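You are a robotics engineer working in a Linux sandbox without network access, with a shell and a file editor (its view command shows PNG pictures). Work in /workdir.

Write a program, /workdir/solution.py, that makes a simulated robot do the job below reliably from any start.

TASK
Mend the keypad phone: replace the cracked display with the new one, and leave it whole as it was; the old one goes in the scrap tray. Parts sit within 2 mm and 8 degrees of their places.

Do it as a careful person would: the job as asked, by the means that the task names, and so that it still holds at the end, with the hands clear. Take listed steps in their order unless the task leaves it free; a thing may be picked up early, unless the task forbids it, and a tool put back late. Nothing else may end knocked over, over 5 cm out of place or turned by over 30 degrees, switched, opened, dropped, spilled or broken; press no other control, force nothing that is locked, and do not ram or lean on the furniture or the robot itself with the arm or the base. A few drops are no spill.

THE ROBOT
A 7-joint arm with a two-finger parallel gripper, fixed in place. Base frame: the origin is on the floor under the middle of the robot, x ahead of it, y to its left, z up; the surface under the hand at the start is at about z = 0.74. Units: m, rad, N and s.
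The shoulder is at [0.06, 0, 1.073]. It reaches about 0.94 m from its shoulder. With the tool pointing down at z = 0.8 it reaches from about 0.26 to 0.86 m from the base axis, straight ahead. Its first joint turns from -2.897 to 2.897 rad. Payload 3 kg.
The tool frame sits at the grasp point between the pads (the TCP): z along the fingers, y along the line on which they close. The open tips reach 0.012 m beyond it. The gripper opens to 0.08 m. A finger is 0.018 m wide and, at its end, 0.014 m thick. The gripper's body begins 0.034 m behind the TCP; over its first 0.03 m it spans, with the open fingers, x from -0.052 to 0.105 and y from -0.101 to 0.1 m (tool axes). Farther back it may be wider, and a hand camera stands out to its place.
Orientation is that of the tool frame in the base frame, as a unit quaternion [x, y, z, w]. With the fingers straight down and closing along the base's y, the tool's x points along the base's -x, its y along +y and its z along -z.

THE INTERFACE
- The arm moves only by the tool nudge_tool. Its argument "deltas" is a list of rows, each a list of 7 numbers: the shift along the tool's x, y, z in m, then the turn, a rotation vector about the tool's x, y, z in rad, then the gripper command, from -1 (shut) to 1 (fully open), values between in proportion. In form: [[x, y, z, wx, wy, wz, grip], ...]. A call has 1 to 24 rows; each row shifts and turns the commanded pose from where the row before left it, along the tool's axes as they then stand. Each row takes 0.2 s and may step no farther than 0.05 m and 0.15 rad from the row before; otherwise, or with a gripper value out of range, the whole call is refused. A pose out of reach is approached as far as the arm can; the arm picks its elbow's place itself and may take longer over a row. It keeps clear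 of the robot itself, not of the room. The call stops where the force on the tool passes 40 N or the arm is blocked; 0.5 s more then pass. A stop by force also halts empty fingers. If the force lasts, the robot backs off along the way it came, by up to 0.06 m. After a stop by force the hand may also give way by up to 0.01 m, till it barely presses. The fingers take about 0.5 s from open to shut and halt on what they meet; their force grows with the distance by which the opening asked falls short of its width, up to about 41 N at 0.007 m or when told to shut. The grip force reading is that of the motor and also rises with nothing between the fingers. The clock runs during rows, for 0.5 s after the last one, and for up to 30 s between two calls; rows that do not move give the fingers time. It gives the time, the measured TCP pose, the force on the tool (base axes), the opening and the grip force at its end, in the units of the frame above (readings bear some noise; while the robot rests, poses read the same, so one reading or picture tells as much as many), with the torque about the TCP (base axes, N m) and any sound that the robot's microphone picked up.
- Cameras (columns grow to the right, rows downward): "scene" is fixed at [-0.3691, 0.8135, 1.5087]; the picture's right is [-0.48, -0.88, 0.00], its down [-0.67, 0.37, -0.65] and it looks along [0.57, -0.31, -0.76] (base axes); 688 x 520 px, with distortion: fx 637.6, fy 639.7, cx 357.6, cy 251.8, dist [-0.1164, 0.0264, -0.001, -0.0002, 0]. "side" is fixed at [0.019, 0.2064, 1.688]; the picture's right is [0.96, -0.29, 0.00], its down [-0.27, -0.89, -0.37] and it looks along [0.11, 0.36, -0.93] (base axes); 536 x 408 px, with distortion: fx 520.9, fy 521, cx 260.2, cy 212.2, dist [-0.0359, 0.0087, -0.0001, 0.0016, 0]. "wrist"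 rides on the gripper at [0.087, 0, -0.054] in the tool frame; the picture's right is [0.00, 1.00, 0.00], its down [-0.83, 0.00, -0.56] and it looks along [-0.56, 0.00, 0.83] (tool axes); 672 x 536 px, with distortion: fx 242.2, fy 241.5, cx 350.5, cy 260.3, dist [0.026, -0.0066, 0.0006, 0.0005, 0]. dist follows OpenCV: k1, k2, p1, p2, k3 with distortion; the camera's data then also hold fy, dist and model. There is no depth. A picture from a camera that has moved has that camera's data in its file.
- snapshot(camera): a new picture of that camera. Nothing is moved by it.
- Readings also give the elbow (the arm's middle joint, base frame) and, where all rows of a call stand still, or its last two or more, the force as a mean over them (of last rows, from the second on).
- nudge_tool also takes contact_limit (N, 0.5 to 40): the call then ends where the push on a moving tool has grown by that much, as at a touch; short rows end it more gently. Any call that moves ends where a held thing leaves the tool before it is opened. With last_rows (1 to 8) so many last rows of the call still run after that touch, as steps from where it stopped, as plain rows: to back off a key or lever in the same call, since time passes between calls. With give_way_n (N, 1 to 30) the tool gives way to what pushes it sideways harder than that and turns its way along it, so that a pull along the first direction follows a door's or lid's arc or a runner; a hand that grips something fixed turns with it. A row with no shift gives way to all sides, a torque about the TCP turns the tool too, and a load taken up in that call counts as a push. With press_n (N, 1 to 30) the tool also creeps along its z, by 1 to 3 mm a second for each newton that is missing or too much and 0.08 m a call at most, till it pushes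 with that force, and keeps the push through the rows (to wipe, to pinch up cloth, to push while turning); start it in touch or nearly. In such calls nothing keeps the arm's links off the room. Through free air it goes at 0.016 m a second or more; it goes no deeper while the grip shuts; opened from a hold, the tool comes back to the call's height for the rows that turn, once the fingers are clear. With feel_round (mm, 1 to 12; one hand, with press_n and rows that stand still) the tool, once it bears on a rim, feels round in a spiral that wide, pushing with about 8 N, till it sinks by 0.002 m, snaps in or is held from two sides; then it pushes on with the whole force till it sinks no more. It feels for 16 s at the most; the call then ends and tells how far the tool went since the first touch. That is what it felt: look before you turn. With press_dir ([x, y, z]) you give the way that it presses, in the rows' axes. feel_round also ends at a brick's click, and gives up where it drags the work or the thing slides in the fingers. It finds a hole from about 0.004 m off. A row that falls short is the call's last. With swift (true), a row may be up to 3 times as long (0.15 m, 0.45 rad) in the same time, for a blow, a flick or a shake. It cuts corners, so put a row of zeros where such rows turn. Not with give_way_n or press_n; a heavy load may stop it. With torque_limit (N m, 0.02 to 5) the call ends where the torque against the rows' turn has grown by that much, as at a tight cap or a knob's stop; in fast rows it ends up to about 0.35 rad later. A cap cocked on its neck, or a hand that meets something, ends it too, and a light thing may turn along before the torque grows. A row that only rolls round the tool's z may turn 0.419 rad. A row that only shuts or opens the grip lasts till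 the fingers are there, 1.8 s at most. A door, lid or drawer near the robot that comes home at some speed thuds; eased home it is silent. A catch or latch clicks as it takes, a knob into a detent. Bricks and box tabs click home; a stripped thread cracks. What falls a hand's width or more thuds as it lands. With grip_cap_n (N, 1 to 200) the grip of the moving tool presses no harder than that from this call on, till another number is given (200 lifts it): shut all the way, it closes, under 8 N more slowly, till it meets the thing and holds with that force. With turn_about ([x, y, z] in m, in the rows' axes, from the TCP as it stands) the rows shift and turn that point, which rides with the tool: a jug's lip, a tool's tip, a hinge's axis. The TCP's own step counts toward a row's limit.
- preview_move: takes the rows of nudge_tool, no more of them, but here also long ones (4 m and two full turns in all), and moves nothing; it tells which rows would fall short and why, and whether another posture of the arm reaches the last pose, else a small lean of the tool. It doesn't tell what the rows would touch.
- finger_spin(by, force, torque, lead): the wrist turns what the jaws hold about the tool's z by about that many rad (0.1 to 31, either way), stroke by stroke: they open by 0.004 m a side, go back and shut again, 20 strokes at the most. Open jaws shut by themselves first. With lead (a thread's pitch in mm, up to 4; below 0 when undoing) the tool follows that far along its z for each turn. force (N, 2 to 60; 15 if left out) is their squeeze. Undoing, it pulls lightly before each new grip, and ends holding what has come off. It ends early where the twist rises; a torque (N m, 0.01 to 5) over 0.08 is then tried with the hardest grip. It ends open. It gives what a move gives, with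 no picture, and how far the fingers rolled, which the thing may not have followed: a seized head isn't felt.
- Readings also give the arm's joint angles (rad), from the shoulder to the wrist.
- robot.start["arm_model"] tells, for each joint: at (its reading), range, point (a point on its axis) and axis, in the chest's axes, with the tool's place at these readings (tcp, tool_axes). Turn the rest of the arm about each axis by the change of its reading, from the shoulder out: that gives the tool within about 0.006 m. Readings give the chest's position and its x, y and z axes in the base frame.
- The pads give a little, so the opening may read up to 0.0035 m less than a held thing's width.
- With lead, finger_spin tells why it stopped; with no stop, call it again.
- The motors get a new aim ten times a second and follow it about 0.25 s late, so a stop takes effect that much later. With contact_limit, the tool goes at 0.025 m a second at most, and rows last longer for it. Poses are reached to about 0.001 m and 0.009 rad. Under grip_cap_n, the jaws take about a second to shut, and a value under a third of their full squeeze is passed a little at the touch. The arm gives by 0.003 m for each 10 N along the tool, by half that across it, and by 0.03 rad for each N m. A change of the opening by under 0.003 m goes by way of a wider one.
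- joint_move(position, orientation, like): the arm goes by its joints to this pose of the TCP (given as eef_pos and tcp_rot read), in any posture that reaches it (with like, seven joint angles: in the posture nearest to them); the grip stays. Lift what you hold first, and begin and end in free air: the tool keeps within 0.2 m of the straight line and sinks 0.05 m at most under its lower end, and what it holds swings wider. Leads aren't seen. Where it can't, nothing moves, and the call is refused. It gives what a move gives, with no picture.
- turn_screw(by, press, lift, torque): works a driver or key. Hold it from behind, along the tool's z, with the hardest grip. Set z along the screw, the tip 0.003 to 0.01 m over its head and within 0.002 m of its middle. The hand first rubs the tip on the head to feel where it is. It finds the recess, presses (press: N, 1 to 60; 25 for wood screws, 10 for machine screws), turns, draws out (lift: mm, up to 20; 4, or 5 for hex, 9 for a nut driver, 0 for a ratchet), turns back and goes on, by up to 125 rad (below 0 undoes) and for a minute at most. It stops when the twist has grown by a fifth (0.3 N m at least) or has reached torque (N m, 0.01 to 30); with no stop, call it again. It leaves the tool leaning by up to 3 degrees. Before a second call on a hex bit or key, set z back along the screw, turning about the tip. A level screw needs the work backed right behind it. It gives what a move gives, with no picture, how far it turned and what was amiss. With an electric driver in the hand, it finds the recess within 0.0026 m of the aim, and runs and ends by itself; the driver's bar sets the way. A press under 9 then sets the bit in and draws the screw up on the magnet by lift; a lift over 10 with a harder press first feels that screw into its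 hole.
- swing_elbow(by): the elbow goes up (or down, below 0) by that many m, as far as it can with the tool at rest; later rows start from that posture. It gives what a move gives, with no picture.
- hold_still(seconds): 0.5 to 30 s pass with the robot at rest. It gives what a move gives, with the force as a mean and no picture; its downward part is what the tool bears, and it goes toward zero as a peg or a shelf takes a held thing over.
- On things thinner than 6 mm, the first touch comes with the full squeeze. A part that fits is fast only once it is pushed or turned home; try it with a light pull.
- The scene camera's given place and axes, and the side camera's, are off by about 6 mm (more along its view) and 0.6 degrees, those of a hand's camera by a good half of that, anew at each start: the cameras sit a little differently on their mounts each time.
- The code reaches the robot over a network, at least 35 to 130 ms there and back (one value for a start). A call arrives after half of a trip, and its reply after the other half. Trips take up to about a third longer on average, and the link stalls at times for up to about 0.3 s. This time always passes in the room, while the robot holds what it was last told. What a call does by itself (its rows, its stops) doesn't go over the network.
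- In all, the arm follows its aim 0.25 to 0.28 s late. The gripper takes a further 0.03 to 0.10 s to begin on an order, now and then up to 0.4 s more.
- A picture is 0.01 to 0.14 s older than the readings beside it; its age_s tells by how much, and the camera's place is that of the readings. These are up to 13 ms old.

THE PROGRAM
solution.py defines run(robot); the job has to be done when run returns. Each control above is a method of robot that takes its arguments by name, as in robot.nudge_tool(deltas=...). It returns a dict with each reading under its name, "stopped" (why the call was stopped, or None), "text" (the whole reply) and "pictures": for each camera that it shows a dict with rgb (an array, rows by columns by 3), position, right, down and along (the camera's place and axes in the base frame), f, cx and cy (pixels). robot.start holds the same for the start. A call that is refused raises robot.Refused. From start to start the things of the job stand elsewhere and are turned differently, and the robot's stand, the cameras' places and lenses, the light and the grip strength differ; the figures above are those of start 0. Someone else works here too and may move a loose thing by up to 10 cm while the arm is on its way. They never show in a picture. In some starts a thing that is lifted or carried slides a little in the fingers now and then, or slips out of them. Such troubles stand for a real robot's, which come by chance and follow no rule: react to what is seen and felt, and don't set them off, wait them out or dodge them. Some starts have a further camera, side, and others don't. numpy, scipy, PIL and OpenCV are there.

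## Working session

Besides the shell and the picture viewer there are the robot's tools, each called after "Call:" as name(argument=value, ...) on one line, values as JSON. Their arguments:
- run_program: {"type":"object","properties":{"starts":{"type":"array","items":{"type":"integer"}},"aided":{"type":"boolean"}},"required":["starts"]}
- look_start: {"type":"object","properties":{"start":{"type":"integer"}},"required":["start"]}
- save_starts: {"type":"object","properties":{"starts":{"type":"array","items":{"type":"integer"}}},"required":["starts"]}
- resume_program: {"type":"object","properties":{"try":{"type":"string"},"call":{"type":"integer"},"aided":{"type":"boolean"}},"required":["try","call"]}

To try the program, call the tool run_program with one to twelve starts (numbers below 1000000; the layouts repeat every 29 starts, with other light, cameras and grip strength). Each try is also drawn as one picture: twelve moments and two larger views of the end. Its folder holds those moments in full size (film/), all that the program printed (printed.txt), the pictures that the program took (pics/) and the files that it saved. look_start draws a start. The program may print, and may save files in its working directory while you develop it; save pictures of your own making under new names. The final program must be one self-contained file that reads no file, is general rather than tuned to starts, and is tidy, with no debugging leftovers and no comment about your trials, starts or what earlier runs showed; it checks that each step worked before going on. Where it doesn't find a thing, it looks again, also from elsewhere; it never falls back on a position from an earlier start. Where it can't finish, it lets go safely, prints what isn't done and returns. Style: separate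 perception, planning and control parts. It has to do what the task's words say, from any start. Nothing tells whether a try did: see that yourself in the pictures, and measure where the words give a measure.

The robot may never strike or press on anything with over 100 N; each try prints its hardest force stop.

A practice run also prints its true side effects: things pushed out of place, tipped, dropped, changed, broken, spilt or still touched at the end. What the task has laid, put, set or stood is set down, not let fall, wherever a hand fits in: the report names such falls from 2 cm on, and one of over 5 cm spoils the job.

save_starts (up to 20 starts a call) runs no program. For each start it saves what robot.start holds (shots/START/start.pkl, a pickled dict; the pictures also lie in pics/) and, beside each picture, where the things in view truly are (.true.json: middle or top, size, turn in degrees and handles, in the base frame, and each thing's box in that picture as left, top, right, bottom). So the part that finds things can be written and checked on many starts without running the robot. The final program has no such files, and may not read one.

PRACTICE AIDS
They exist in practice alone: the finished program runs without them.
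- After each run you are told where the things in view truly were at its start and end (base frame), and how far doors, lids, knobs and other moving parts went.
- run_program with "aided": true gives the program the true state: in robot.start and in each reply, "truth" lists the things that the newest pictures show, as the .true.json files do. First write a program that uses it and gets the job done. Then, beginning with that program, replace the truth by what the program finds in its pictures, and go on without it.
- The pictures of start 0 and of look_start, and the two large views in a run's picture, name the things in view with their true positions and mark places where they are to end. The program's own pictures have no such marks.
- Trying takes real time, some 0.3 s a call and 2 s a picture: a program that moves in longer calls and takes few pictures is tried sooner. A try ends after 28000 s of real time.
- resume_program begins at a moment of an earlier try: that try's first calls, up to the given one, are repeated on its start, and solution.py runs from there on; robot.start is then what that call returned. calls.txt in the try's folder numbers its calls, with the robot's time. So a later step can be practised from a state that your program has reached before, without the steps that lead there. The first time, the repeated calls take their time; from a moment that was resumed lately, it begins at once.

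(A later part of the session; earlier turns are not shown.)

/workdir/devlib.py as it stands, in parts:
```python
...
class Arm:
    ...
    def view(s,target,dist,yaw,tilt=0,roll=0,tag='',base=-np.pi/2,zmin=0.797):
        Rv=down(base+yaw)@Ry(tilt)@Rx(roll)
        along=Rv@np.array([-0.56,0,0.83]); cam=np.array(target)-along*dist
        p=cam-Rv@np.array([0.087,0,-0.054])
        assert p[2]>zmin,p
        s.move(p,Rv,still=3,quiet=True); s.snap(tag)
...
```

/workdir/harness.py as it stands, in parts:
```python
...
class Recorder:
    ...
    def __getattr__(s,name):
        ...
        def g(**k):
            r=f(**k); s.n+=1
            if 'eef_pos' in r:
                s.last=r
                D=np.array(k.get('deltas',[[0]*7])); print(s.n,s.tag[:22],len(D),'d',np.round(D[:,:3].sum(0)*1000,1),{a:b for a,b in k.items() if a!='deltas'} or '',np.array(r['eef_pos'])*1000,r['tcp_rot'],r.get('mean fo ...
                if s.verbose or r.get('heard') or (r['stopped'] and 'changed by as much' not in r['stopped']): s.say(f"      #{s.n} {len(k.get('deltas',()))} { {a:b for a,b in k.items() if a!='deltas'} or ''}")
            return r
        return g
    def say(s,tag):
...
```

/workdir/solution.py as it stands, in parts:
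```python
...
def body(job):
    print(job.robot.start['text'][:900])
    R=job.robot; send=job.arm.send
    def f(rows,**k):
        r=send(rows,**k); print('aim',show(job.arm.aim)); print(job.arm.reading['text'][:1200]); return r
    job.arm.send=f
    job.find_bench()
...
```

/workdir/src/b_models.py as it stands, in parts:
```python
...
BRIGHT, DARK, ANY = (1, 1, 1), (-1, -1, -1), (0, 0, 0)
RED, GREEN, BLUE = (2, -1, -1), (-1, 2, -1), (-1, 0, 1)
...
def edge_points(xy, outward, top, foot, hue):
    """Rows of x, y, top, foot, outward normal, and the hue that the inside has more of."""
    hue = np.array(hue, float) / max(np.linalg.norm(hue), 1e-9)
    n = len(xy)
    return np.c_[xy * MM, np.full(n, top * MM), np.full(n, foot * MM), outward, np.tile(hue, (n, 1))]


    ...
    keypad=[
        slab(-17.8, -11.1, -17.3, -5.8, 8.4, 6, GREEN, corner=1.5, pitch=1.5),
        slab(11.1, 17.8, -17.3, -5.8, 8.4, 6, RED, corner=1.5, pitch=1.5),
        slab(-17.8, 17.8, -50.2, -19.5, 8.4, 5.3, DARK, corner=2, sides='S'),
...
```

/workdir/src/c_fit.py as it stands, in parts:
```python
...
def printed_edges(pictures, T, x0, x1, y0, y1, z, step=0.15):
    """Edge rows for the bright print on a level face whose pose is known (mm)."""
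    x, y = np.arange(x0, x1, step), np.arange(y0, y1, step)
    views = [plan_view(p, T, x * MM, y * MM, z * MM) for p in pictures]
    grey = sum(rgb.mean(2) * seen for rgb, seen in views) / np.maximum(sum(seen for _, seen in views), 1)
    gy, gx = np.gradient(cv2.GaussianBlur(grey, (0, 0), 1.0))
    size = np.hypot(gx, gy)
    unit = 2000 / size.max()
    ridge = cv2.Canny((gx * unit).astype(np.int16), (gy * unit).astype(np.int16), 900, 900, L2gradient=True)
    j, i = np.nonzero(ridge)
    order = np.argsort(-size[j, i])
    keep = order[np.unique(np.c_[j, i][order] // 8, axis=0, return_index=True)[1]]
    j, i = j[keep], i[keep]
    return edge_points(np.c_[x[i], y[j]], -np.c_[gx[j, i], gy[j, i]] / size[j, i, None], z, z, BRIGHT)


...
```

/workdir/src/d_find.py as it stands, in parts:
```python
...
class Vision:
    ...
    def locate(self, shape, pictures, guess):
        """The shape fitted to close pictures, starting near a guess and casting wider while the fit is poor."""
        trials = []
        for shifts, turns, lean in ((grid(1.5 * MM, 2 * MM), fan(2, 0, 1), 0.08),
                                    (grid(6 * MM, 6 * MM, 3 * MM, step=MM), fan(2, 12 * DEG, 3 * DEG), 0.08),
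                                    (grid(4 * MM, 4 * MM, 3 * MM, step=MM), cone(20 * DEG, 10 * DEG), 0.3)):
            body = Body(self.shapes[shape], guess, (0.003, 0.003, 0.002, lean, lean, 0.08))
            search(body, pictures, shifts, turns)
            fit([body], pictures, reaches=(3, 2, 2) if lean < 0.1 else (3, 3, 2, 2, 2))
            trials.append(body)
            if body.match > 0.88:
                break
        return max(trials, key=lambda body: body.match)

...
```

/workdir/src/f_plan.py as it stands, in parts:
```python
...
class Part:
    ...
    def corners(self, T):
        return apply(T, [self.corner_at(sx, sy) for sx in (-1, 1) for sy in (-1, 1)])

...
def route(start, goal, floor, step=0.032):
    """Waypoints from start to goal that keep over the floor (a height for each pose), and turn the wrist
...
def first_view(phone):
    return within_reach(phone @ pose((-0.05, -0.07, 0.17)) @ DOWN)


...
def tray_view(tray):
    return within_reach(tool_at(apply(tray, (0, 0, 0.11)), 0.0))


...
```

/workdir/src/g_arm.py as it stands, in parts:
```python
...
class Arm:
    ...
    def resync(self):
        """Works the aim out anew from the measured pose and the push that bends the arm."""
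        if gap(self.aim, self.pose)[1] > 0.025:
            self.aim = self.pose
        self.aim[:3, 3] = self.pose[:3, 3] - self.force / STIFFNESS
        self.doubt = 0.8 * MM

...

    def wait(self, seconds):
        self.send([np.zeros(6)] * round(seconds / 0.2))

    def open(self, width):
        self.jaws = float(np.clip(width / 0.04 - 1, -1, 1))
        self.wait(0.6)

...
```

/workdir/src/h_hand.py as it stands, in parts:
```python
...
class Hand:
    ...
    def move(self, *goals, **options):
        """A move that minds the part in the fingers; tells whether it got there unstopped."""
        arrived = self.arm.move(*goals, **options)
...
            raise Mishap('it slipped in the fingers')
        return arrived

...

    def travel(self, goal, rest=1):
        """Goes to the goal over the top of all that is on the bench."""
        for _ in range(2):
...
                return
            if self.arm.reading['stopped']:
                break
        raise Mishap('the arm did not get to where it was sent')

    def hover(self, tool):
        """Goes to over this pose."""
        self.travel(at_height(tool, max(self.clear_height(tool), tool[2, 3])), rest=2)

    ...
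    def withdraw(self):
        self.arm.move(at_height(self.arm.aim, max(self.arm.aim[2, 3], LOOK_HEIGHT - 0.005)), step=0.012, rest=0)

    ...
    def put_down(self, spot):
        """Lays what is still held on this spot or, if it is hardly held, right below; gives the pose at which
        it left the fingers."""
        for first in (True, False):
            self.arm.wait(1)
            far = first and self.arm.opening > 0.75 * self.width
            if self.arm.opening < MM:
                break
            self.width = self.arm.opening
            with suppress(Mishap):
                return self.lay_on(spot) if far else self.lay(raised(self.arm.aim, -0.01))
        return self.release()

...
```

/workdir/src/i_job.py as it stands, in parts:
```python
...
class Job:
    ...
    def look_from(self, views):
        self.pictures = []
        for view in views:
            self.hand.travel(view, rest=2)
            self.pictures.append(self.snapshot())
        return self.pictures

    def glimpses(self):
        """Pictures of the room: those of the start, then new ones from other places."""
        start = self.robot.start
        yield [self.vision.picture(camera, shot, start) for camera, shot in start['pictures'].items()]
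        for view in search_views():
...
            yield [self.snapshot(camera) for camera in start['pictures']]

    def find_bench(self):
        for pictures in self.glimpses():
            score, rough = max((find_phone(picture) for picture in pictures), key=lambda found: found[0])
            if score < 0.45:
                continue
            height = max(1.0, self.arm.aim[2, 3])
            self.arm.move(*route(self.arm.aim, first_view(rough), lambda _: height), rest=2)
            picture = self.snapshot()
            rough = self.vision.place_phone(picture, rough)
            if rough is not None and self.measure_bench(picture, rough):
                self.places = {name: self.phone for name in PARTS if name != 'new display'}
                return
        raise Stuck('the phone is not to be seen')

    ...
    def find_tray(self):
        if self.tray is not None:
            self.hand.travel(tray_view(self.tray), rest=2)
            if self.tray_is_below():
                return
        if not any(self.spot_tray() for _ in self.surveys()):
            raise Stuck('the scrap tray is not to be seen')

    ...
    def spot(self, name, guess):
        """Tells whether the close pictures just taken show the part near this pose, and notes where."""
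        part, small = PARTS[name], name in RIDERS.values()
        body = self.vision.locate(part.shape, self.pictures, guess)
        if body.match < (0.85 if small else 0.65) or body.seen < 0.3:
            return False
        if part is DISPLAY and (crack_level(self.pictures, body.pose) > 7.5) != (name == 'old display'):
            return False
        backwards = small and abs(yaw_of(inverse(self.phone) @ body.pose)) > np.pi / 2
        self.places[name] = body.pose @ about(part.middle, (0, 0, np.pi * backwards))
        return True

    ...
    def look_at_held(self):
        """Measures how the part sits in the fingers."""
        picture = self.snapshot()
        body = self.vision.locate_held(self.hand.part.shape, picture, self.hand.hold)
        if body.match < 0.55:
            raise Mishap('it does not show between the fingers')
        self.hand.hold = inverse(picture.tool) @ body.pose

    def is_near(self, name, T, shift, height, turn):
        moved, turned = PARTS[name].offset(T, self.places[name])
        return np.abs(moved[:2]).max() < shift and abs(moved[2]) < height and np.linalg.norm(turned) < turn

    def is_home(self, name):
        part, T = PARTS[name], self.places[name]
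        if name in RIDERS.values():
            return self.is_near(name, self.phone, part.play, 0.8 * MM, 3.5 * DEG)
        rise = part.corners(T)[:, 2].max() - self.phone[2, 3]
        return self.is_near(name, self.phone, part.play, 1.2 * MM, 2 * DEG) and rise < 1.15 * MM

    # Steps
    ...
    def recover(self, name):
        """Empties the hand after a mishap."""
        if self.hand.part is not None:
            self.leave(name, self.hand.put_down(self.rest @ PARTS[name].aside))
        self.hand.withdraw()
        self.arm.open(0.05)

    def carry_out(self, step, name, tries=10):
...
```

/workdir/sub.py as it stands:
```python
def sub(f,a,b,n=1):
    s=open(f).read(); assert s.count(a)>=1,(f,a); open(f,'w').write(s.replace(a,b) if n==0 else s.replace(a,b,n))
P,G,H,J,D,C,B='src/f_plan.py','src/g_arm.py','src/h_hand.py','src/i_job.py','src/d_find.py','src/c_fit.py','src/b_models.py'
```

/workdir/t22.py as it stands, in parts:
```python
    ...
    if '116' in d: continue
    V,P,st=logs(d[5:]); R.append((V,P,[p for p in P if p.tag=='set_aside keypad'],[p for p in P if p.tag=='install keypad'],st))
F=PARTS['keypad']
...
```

```bash
cd /workdir; free -g | head -2; nproc; sed -i 's/R.append((V,P,\[/R.append((V,P[:11],[/' t22.py; python t22.py
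```

```text
               total        used        free      shared  buff/cache   available
Mem:               3           0           3           0           0           3
2
slice(0, 11, None) 0 6 NESW
   seat mean [ 0.14 -0.19  0.2   0.05  0.03  0.07  0.94] sd [0.23 0.23 0.28 0.16 0.11 0.09 0.03] min m 0.82
   aside mean [ 0.35 -0.11  0.05  0.01 -0.24 -0.    0.95] sd [0.67 0.76 0.21 0.09 0.13 0.11 0.01] min m 0.94
   held mean [-0.04  0.22  0.03  0.15  0.01 -0.01  0.85] sd [0.1  0.74 0.12 0.29 0.33 0.13 0.08] min m 0.58
slice(1, 8, None) 0 6 NESW
   seat mean [ 0.14 -0.19  0.19  0.05  0.02  0.07  0.94] sd [0.23 0.23 0.27 0.16 0.1  0.09 0.02] min m 0.84
   aside mean [ 0.35 -0.1   0.05  0.04 -0.23 -0.01  0.95] sd [0.68 0.77 0.2  0.09 0.14 0.12 0.01] min m 0.94
   held mean [-0.04  0.25  0.01  0.17  0.03 -0.02  0.86] sd [0.11 0.78 0.02 0.3  0.31 0.11 0.07] min m 0.63
slice(1, 8, None) 0.1 6.5 NEW
   seat mean [ 0.14 -0.17  0.21  0.17  0.03  0.05  0.96] sd [0.23 0.24 0.27 0.19 0.1  0.09 0.02] min m 0.92
   aside mean [ 0.36 -0.11  0.06  0.07 -0.27 -0.05  0.98] sd [0.67 0.75 0.2  0.1  0.13 0.11 0.  ] min m 0.97
   held mean [-0.06  0.24  0.02  0.2   0.06 -0.03  0.91] sd [0.11 0.76 0.03 0.27 0.29 0.09 0.06] min m 0.71
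slice(0, 11, None) 0.15 6.5 NEW
   seat mean [ 0.13 -0.16  0.22  0.23  0.04  0.05  0.96] sd [0.22 0.24 0.28 0.19 0.11 0.09 0.02] min m 0.91
   aside mean [ 0.36 -0.13  0.07  0.06 -0.33 -0.07  0.97] sd [0.68 0.75 0.19 0.13 0.13 0.11 0.01] min m 0.96
   held mean [-0.07  0.23  0.03  0.22  0.07 -0.04  0.91] sd [0.1  0.75 0.03 0.24 0.29 0.08 0.06] min m 0.69
slice(1, 8, None) 0.18 6.5 NEW
   seat mean [ 0.12 -0.18  0.25  0.29  0.08  0.06  0.95] sd [0.22 0.24 0.28 0.24 0.14 0.09 0.02] min m 0.89
   aside mean [ 0.35 -0.18  0.13  0.07 -0.35 -0.07  0.96] sd [0.67 0.75 0.2  0.12 0.13 0.12 0.01] min m 0.94
   held mean [-0.07  0.2   0.03  0.26  0.07 -0.05  0.91] sd [0.1  0.76 0.03 0.28 0.27 0.08 0.05] min m 0.77
```

```bash
cd /workdir; python - <<'E'
from sub import *
sub(B,"8.4, 6, GREEN, corner=1.5, pitch=1.5)","8.4, 6.5, GREEN, corner=1.5, pitch=1.5, sides='NEW')")
sub(B,"8.4, 6, RED, corner=1.5, pitch=1.5)","8.4, 6.5, RED, corner=1.5, pitch=1.5, sides='NEW')")
sub(C,'''    """Edge rows for the bright print on a level face whose pose is known (mm)."""''','''    """Edge rows for the bright print on a level face whose pose is known (mm), less what blur adds to it."""''')
sub(C,'''    return edge_points(np.c_[x[i], y[j]], -np.c_[gx[j, i], gy[j, i]] / size[j, i, None], z, z, BRIGHT)''',
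'''    inward = np.c_[gx[j, i], gy[j, i]] / size[j, i, None]
    return edge_points(np.c_[x[i], y[j]] + 0.15 * inward, -inward, z, z, BRIGHT)''')
sub(D,'''            trials.append(body)
            if body.match > 0.6:
                break
        return max(trials, key=lambda body: body.match)''','''            trials.append(body)
            if body.match > 0.7:
                break
        return trials[-1] if trials[-1].match > trials[0].match + 0.08 else trials[0]''')
sub(J,"if body.match < 0.55:","if body.match < 0.5:")
sub(J,"(0.85 if small else 0.65)","(0.85 if small else 0.72)")
sub(J,'''        rise = part.corners(T)[:, 2].max() - self.phone[2, 3]
        return self.is_near(name, self.phone, part.play, 1.2 * MM, 2 * DEG) and rise < 1.15 * MM
''','''        down = 0 < part.latches <= self.arm.latches or part.corners(T)[:, 2].max() < self.phone[2, 3] + 1.15 * MM
        return down and self.is_near(name, self.phone, part.play, 1.2 * MM, 2 * DEG)
''')
sub(G,'''    def wait(self, seconds):''','''    def raise_elbow(self):
        """Brings the arm back to its upright posture, with the tool at rest."""
        with suppress(self.robot.Refused):
            self.reading = self.robot.swing_elbow(by=0.3)
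            self.resync()

    def wait(self, seconds):''')
sub(H,'''    def travel(self, goal, rest=1):
        """Goes to the goal over the top of all that is on the bench."""
        for _ in range(2):
            if self.move(*route(self.arm.aim, goal, self.clear_height, 0.022 if self.part else 0.032), rest=rest):
                return
            if self.arm.reading['stopped']:
                break
''','''    def travel(self, goal, floor=None, **options):
        """Goes to the goal over the top of all that is on the bench, or at the floor's height."""
        for _ in range(3):
            way = route(self.arm.aim, goal, floor or self.clear_height, 0.022 if self.part else 0.032)
            if self.move(*way, rest=2, **options):
                return
            if self.arm.reading['stopped']:
                break
            self.arm.raise_elbow()
''')
sub(H,"tool[2, 3])), rest=2)","tool[2, 3])))")
sub(J,"self.hand.travel(view, rest=2)","self.hand.travel(view)")
sub(J,"self.hand.travel(tray_view(self.tray), rest=2)","self.hand.travel(tray_view(self.tray))")
sub(J,'''            self.arm.move(*route(self.arm.aim, view, lambda _: view[2, 3]), rest=2)
''','''            with suppress(Mishap):
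                self.hand.travel(view, lambda _: view[2, 3], contact_limit=8)
''')
sub(J,'''            height = max(1.0, self.arm.aim[2, 3])
            self.arm.move(*route(self.arm.aim, first_view(rough), lambda _: height), rest=2)
''','''            height = max(1.0, self.arm.aim[2, 3])
            self.hand.travel(first_view(rough), lambda _: height)
''')
sub(J,'''    def find_bench(self):
''','''    def find_bench(self):
        self.arm.raise_elbow()
''')
sub(J,'''            self.hand.withdraw()
            self.arm.move(*route(self.arm.aim, first_view(self.phone), self.hand.clear_height))''','''            self.hand.withdraw()
            with suppress(Mishap):
                self.hand.travel(first_view(self.phone))''')
s=open('harness.py').read()
s=s.replace("D=np.array(k.get('deltas',[[0]*7])); print(","D=np.array(k.get('deltas',[[0]*7]))\n                if name!='nudge_tool' or 'out of reach' in r['text']: print('      TEXT',name,s.n,[l for l in r['text'].split('\\n') if not l.startswith(('time','tcp','contact','ft_','opening','grip','chest','joints allow'))][:6])\n                print(")
open('harness.py','w').write(s)
E
grep -n "rest=2" src/*.py | cut -c1-150
```

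```text
src/h_hand.py:36:            if self.move(*way, rest=2, **options):
src/h_hand.py:125:        self.move(raised(self.arm.aim, 0.004), step=0.002, rest=2)
src/h_hand.py:165:            self.slide(ring(home, 0.8 * MM, 0.01), light, step=0.0005, rest=2)
```

Call:
save_starts(starts=[145,174,203,232,261,155,184,213,161,190,219,146,175,204,169,198,227,170,173,147])

```text
shots/145: start.pkl, pics/000_scene.true.json, pics/000_wrist.true.json, pics/000_side.true.json
shots/174: start.pkl, pics/000_scene.true.json, pics/000_wrist.true.json, pics/000_side.true.json
shots/203: start.pkl, pics/000_scene.true.json, pics/000_wrist.true.json, pics/000_side.true.json
shots/232: start.pkl, pics/000_scene.true.json, pics/000_wrist.true.json, pics/000_side.true.json
shots/261: start.pkl, pics/000_scene.true.json, pics/000_wrist.true.json, pics/000_side.true.json
shots/155: start.pkl, pics/000_scene.true.json, pics/000_wrist.true.json, pics/000_side.true.json
shots/184: start.pkl, pics/000_scene.true.json, pics/000_wrist.true.json, pics/000_side.true.json
shots/213: start.pkl, pics/000_scene.true.json, pics/000_wrist.true.json, pics/000_side.true.json
shots/161: start.pkl, pics/000_scene.true.json, pics/000_wrist.true.json, pics/000_side.true.json
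shots/190: start.pkl, pics/000_scene.true.json, pics/000_wrist.true.json, pics/000_side.true.json
shots/219: start.pkl, pics/000_scene.true.json, pics/000_wrist.true.json, pics/000_side.true.json
shots/146: start.pkl, pics/000_scene.true.json, pics/000_wrist.true.json, pics/000_side.true.json
shots/175: start.pkl, pics/000_scene.true.json, pics/000_wrist.true.json, pics/000_side.true.json
shots/204: start.pkl, pics/000_scene.true.json, pics/000_wrist.true.json, pics/000_side.true.json
shots/169: start.pkl, pics/000_scene.true.json, pics/000_wrist.true.json, pics/000_side.true.json
shots/198: start.pkl, pics/000_scene.true.json, pics/000_wrist.true.json, pics/000_side.true.json
shots/227: start.pkl, pics/000_scene.true.json, pics/000_wrist.true.json, pics/000_side.true.json
shots/170: start.pkl, pics/000_scene.true.json, pics/000_wrist.true.json, pics/000_side.true.json
shots/173: start.pkl, pics/000_scene.true.json, pics/000_wrist.true.json, pics/000_side.true.json
shots/147: start.pkl, pics/000_scene.true.json, pics/000_wrist.true.json, pics/000_side.true.json
```

```bash
cd /workdir && ls && wc -l src/*.py && cat solution.py && cat stub.sh build.sh
```

```text
__pycache__
ba.py
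ba2.py
build.sh
devlib.py
dv.py
ev.py
exp1.py
harness.py
head.txt
mont.py
mz.py
old
pics
replay.py
runs
shots
solution.py
src
start0
stub.sh
sub.py
summ.py
t1.py
t10.py
t11.py
t12.py
t13.py
t14.py
t15.py
t16.py
t17.py
t18.py
t19.py
t2.py
t20.py
t21.py
t22.py
t3.py
t4.py
t5.py
t6.py
t7.py
t8.py
t9.py
unused.py
v
vis.py
   76 src/a_geom.py
   62 src/b_models.py
  247 src/c_fit.py
  179 src/d_find.py
  278 src/f_plan.py
  110 src/g_arm.py
  180 src/h_hand.py
  347 src/i_job.py
 1479 total
import sys
sys.path.insert(0,'/workdir')
from harness import *
def body(job):
    print(job.robot.start['text'][:900])
    R=job.robot; send=job.arm.send
    def f(rows,**k):
        r=send(rows,**k); print('aim',show(job.arm.aim)); print(job.arm.reading['text'][:1200]); return r
    job.arm.send=f
    job.find_bench()
def run(robot): dev_run(robot,body)
#!/bin/bash
cd /workdir
printf "import sys\nsys.path.insert(0,'/workdir')\nfrom harness import *\ndef run(robot): dev_run(robot)\n" > solution.py
#!/bin/bash
cd /workdir
{ cat head.txt; cat src/[a-z]_*.py; } > solution.py
python -m py_compile solution.py && wc -l solution.py
```

```bash
cd /workdir && cat src/g_arm.py src/h_hand.py
```

```text
# ------------------------------------------------------------ control: the arm

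STIFFNESS = np.array([6700.0, 6700.0, 3300.0])


class Mishap(Exception):
    """A step went wrong and can be tried again."""


class Stuck(Exception):
    """The job cannot go on."""


class Arm:
    """Moves the tool. Rows are steps from the commanded pose, which is tracked here as `aim`. Once the
    phone's pose is known, every move stays inside the fences."""

    def __init__(self, robot):
        self.robot, self.reading = robot, robot.start
        self.aim, self.doubt = self.pose, 0.5 * MM
        self.jaws = float(np.clip(self.opening / 0.04 - 1, -1, 1))
        self.phone, self.latches, self.snapped = None, 0, False
        self.random = np.random.default_rng(0)

    @property
    def pose(self):
        return pose(self.reading['eef_pos'], Rotation.from_quat(self.reading['tcp_rot']).as_rotvec())

    @property
    def opening(self):
        return self.reading['opening']

    @property
    def force(self):
        return np.array(self.reading.get('mean force', self.reading['contact_force']))

    def send(self, rows, **options):
        """Runs the rows and listens for latches; tells whether the rows ran unstopped."""
        deltas = [[round(float(v), 7) for v in row] + [self.jaws] for row in rows]
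        self.reading = self.robot.nudge_tool(deltas=deltas, **options)
        for sound in re.findall('snap|pop', str(self.reading.get('heard'))):
            self.snapped = sound == 'snap'
            self.latches = max(0, self.latches + (1 if self.snapped else -1))
        return not self.reading['stopped']

    def move(self, *goals, step=0.04, turn=0.12, rest=1, **options):
        """Goes through the goals in straight lines; tells whether it got there unstopped."""
        path = [self.aim]
        for goal in goals:
            path += [T if self.phone is None else fenced(self.phone, T) for T in line(path[-1], goal, step, turn)]
        self.doubt = np.hypot(self.doubt, 0.005 * gap(path[0], path[-1])[0])
        path += path[-1:] * rest
        pressing = 'press_n' in options
        for first in range(0, len(path) - 1, 24):
            leg = path[first:first + 25]
            self.aim = leg[-1].copy()
            if not self.send(list(map(step_between, leg, leg[1:])), **options) or not (pressing or self.on_course()):
                self.resync()
                return False
        if pressing:
            self.resync()
        elif rest and np.linalg.norm(self.force) < 2:
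            self.learn()
        return True

    def on_course(self):
        return np.all(gap(self.aim, self.pose) < (0.006, 0.04))

    def learn(self):
        """Corrects the tracked aim by the measured pose, which scatters about it."""
        gain = self.doubt ** 2 / (self.doubt ** 2 + (0.6 * MM) ** 2)
        position = self.aim[:3, 3] + gain * (self.pose[:3, 3] - self.aim[:3, 3])
        self.aim = blend(self.aim, self.pose, 0.15)
        self.aim[:3, 3] = position
        self.doubt = max(self.doubt * np.sqrt(1 - gain), 0.25 * MM)

    def resync(self):
        """Works the aim out anew from the measured pose and the push that bends the arm."""
        if gap(self.aim, self.pose)[1] > 0.025:
            self.aim = self.pose
        self.aim[:3, 3] = self.pose[:3, 3] - self.force / STIFFNESS
        self.doubt = 0.8 * MM

    def settle(self, goal, within, tries=30):
        """Each move lands a little differently: repeats it till the tool is within these bounds (tool axes)."""
        for attempt in range(tries):
            if np.all(np.abs((inverse(goal) @ self.pose)[:3, 3]) <= np.multiply(within, 1 + 0.03 * attempt)):
                return True
            jitter = self.random.uniform(-1, 1, 6) * np.r_[np.multiply(within, 0.6), 0.002, 0.002, 0.001]
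            self.move(goal @ pose(jitter[:3], jitter[3:]))
        return False

    def raise_elbow(self):
        """Brings the arm back to its upright posture, with the tool at rest."""
        with suppress(self.robot.Refused):
            self.reading = self.robot.swing_elbow(by=0.3)
            self.resync()

    def wait(self, seconds):
        self.send([np.zeros(6)] * round(seconds / 0.2))

    def open(self, width):
        self.jaws = float(np.clip(width / 0.04 - 1, -1, 1))
        self.wait(0.6)

    def shut(self, force):
        self.jaws = -1.0
        self.send([np.zeros(6)] * 4, grip_cap_n=force)


# ----------------------------------------------------------- control: the hand

class Hand:
    """Takes, carries, lays down and seats parts.

    `hold` is the held part's pose in the tool's frame, and `width` is its width between the pads.
    """

    def __init__(self, arm):
        self.arm, self.part, self.hold, self.width = arm, None, None, None

    @property
    def held_pose(self):
        return self.arm.pose @ self.hold

    def move(self, *goals, **options):
        """A move that minds the part in the fingers; tells whether it got there unstopped."""
        arrived = self.arm.move(*goals, **options)
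        if self.part is not None and self.arm.opening < max(self.width - 0.003, self.width / 2):
            raise Mishap('it slipped in the fingers')
        return arrived

    def clear_height(self, tool):
        """The height at which the tool, at this place and turned so, passes over what is on the bench."""
        if self.part is None:
            return LOOK_HEIGHT - 0.005
        T = tool @ self.hold
        return tool[2, 3] + carry_height(self.arm.phone, self.part, T) - self.part.lowest(T)

    def travel(self, goal, floor=None, **options):
        """Goes to the goal over the top of all that is on the bench, or at the floor's height."""
        for _ in range(3):
            way = route(self.arm.aim, goal, floor or self.clear_height, 0.022 if self.part else 0.032)
            if self.move(*way, rest=2, **options):
                return
            if self.arm.reading['stopped']:
                break
            self.arm.raise_elbow()
        raise Mishap('the arm did not get to where it was sent')

    def hover(self, tool):
        """Goes to over this pose."""
        self.travel(at_height(tool, max(self.clear_height(tool), tool[2, 3])))

    def descend(self, goal, limit, step=0.003):
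        """Comes down on the goal from above; tells whether it met nothing that pushed harder than the limit."""
        if np.any(gap(self.arm.aim, at_height(goal, self.arm.aim[2, 3])) > (0.004, 0.08)):
            self.hover(goal)
        return self.move(goal, step=step, contact_limit=limit)

    def touch(self, tool, push):
        """Brings the fingertips down on what is at about this pose, and presses on it."""
        if self.descend(raised(tool, 0.004), 2, step=0.002):
            self.move(raised(tool, -0.004), step=0.0008, contact_limit=1.5, rest=0)
        self.move(self.arm.aim, rest=6, press_n=push)

    def slide(self, goals, push, **options):
        """Goes through the goals sideways while pressing down."""
        self.move(*(at_height(goal, self.arm.aim[2, 3]) for goal in goals), press_n=push, **options)

    def withdraw(self):
        self.arm.move(at_height(self.arm.aim, max(self.arm.aim[2, 3], LOOK_HEIGHT - 0.005)), step=0.012, rest=0)

    # With empty fingers

    def feel(self, spot):
        """The height of the surface at this spot."""
        self.arm.shut(10)
        self.touch(raised(spot @ DOWN, FINGERTIP), 2)
        height = self.arm.pose[2, 3] - FINGERTIP
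        self.withdraw()
        self.arm.open(0.08)
        return height

    def rub_in(self, part, T, seat):
        """Slides a small part that lies on the rim of its pocket into it, under the shut fingers; tells
        whether they felt it down."""
        home = on_top(part, seat)
        self.arm.shut(10)
        self.touch(on_top(part, T), 1.2)
        for radius in (MM, 2 * MM, 3 * MM):
            self.slide([home] + ring(home, radius, 30 * radius), 1.2, step=0.0008, turn=0.04, rest=3)
            down = self.arm.pose[2, 3] < home[2, 3] + 0.4 * MM
            if down:
                break
        self.withdraw()
        self.arm.open(0.04)
        return down

    def press_home(self, part, seat):
        """Presses on both long sides of a part that lies in its seat."""
        self.arm.open(part.width - 0.007)
        self.touch(on_top(part, seat), 2)
        self.move(self.arm.aim, rest=8, press_n=part.press)
        self.move(self.arm.aim, rest=5, press_n=2)
        self.withdraw()

    def grasp(self, part, T, grip, width, spare):
        """Shuts twice: the first time centres the part, which may tip it; the second takes it level. The
        fingers may be stopped by this much short of the grip."""
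        arm = self.arm
        arm.open(width + 0.006)
        if self.descend(grip, 4):
            arm.settle(grip, (1.2 * MM, 0.3 * MM, 0.4 * MM))
        elif arm.pose[2, 3] < grip[2, 3] + spare:
            arm.move(raised(arm.pose, 0.3 * MM))
        else:
            raise Mishap('something is in the way of the fingers')
        arm.shut(4)
        arm.open(width + 0.004)
        for force in (4, part.squeeze):
            arm.shut(force)
            if not -2 * MM < arm.opening - width < 1.0 * MM:
                arm.open(width + 0.006)
                raise Mishap('the fingers did not close on its sides')
        miss = (inverse(arm.pose) @ grip)[:3, 3]
        self.part, self.hold, self.width = part, pose(miss * (1, 0, 1)) @ inverse(grip) @ T, arm.opening

    # With a part

    def lift(self):
        self.move(raised(self.arm.aim, 0.006), step=0.001)
        self.move(raised(self.arm.aim, 0.004), step=0.002, rest=2)

    def lay(self, goal):
        """Lowers the tool to about this pose, till the part touches, and lets go; gives the part's pose."""
        if self.descend(raised(goal, 0.003), 2, step=0.002):
            if self.move(raised(goal, -0.004), step=0.0007, contact_limit=2, rest=0):
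                self.move(at_height(goal, TABLE + FINGERTIP - 0.002), step=0.001, contact_limit=2, rest=0)
        return self.release()

    def lay_on(self, spot):
        return self.lay(laying(self.part, self.hold, spot))

    def put_down(self, spot):
        """Lays what is still held on this spot or, if it is hardly held, right below; gives the pose at which
        it left the fingers."""
        for first in (True, False):
            self.arm.wait(1)
            far = first and self.arm.opening > 0.75 * self.width
            if self.arm.opening < MM:
                break
            self.width = self.arm.opening
            with suppress(Mishap):
                return self.lay_on(spot) if far else self.lay(raised(self.arm.aim, -0.01))
        return self.release()

    def tuck(self, seat, side):
        """Seats the part by feel; tells whether it went down to its seat and, if it has to, latched."""
        arm, part = self.arm, self.part
        clear, pushed, flat, home = (T @ inverse(self.hold) for T in tuck_poses(part, seat, side))
        light = 2.5
        if not self.descend(raised(clear, 0.005), 4):
            return False
        arm.settle(raised(clear, 0.005), (0.6 * MM, 0.6 * MM, MM))
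        arm.snapped = False
        self.move(raised(clear, -0.003), step=0.0006, contact_limit=1.5, rest=0)
        self.move(arm.aim, rest=3, press_n=light)
        self.slide([pushed], light, step=0.0006, rest=3)
        self.slide([flat], light, turn=0.008, rest=4)
        self.slide([home], part.press, step=0.0004, rest=6)
        if not self.is_down(seat):
            self.slide(ring(home, 0.8 * MM, 0.01), light, step=0.0005, rest=2)
            self.slide([home], part.press, rest=6)
        return self.is_down(seat)

    def is_down(self, seat):
        return self.arm.snapped if self.part.latches else self.part.offset(seat, self.held_pose)[0][2] < 0.7 * MM

    def release(self):
        """Eases off, opens and rises; gives the pose at which the part was left."""
        arm, T = self.arm, self.held_pose
        if arm.force[2] > 3.5:
            arm.move(arm.aim, rest=5, press_n=2)
        arm.open(self.width + 0.007)
        self.part = None
        self.withdraw()
        return T
```

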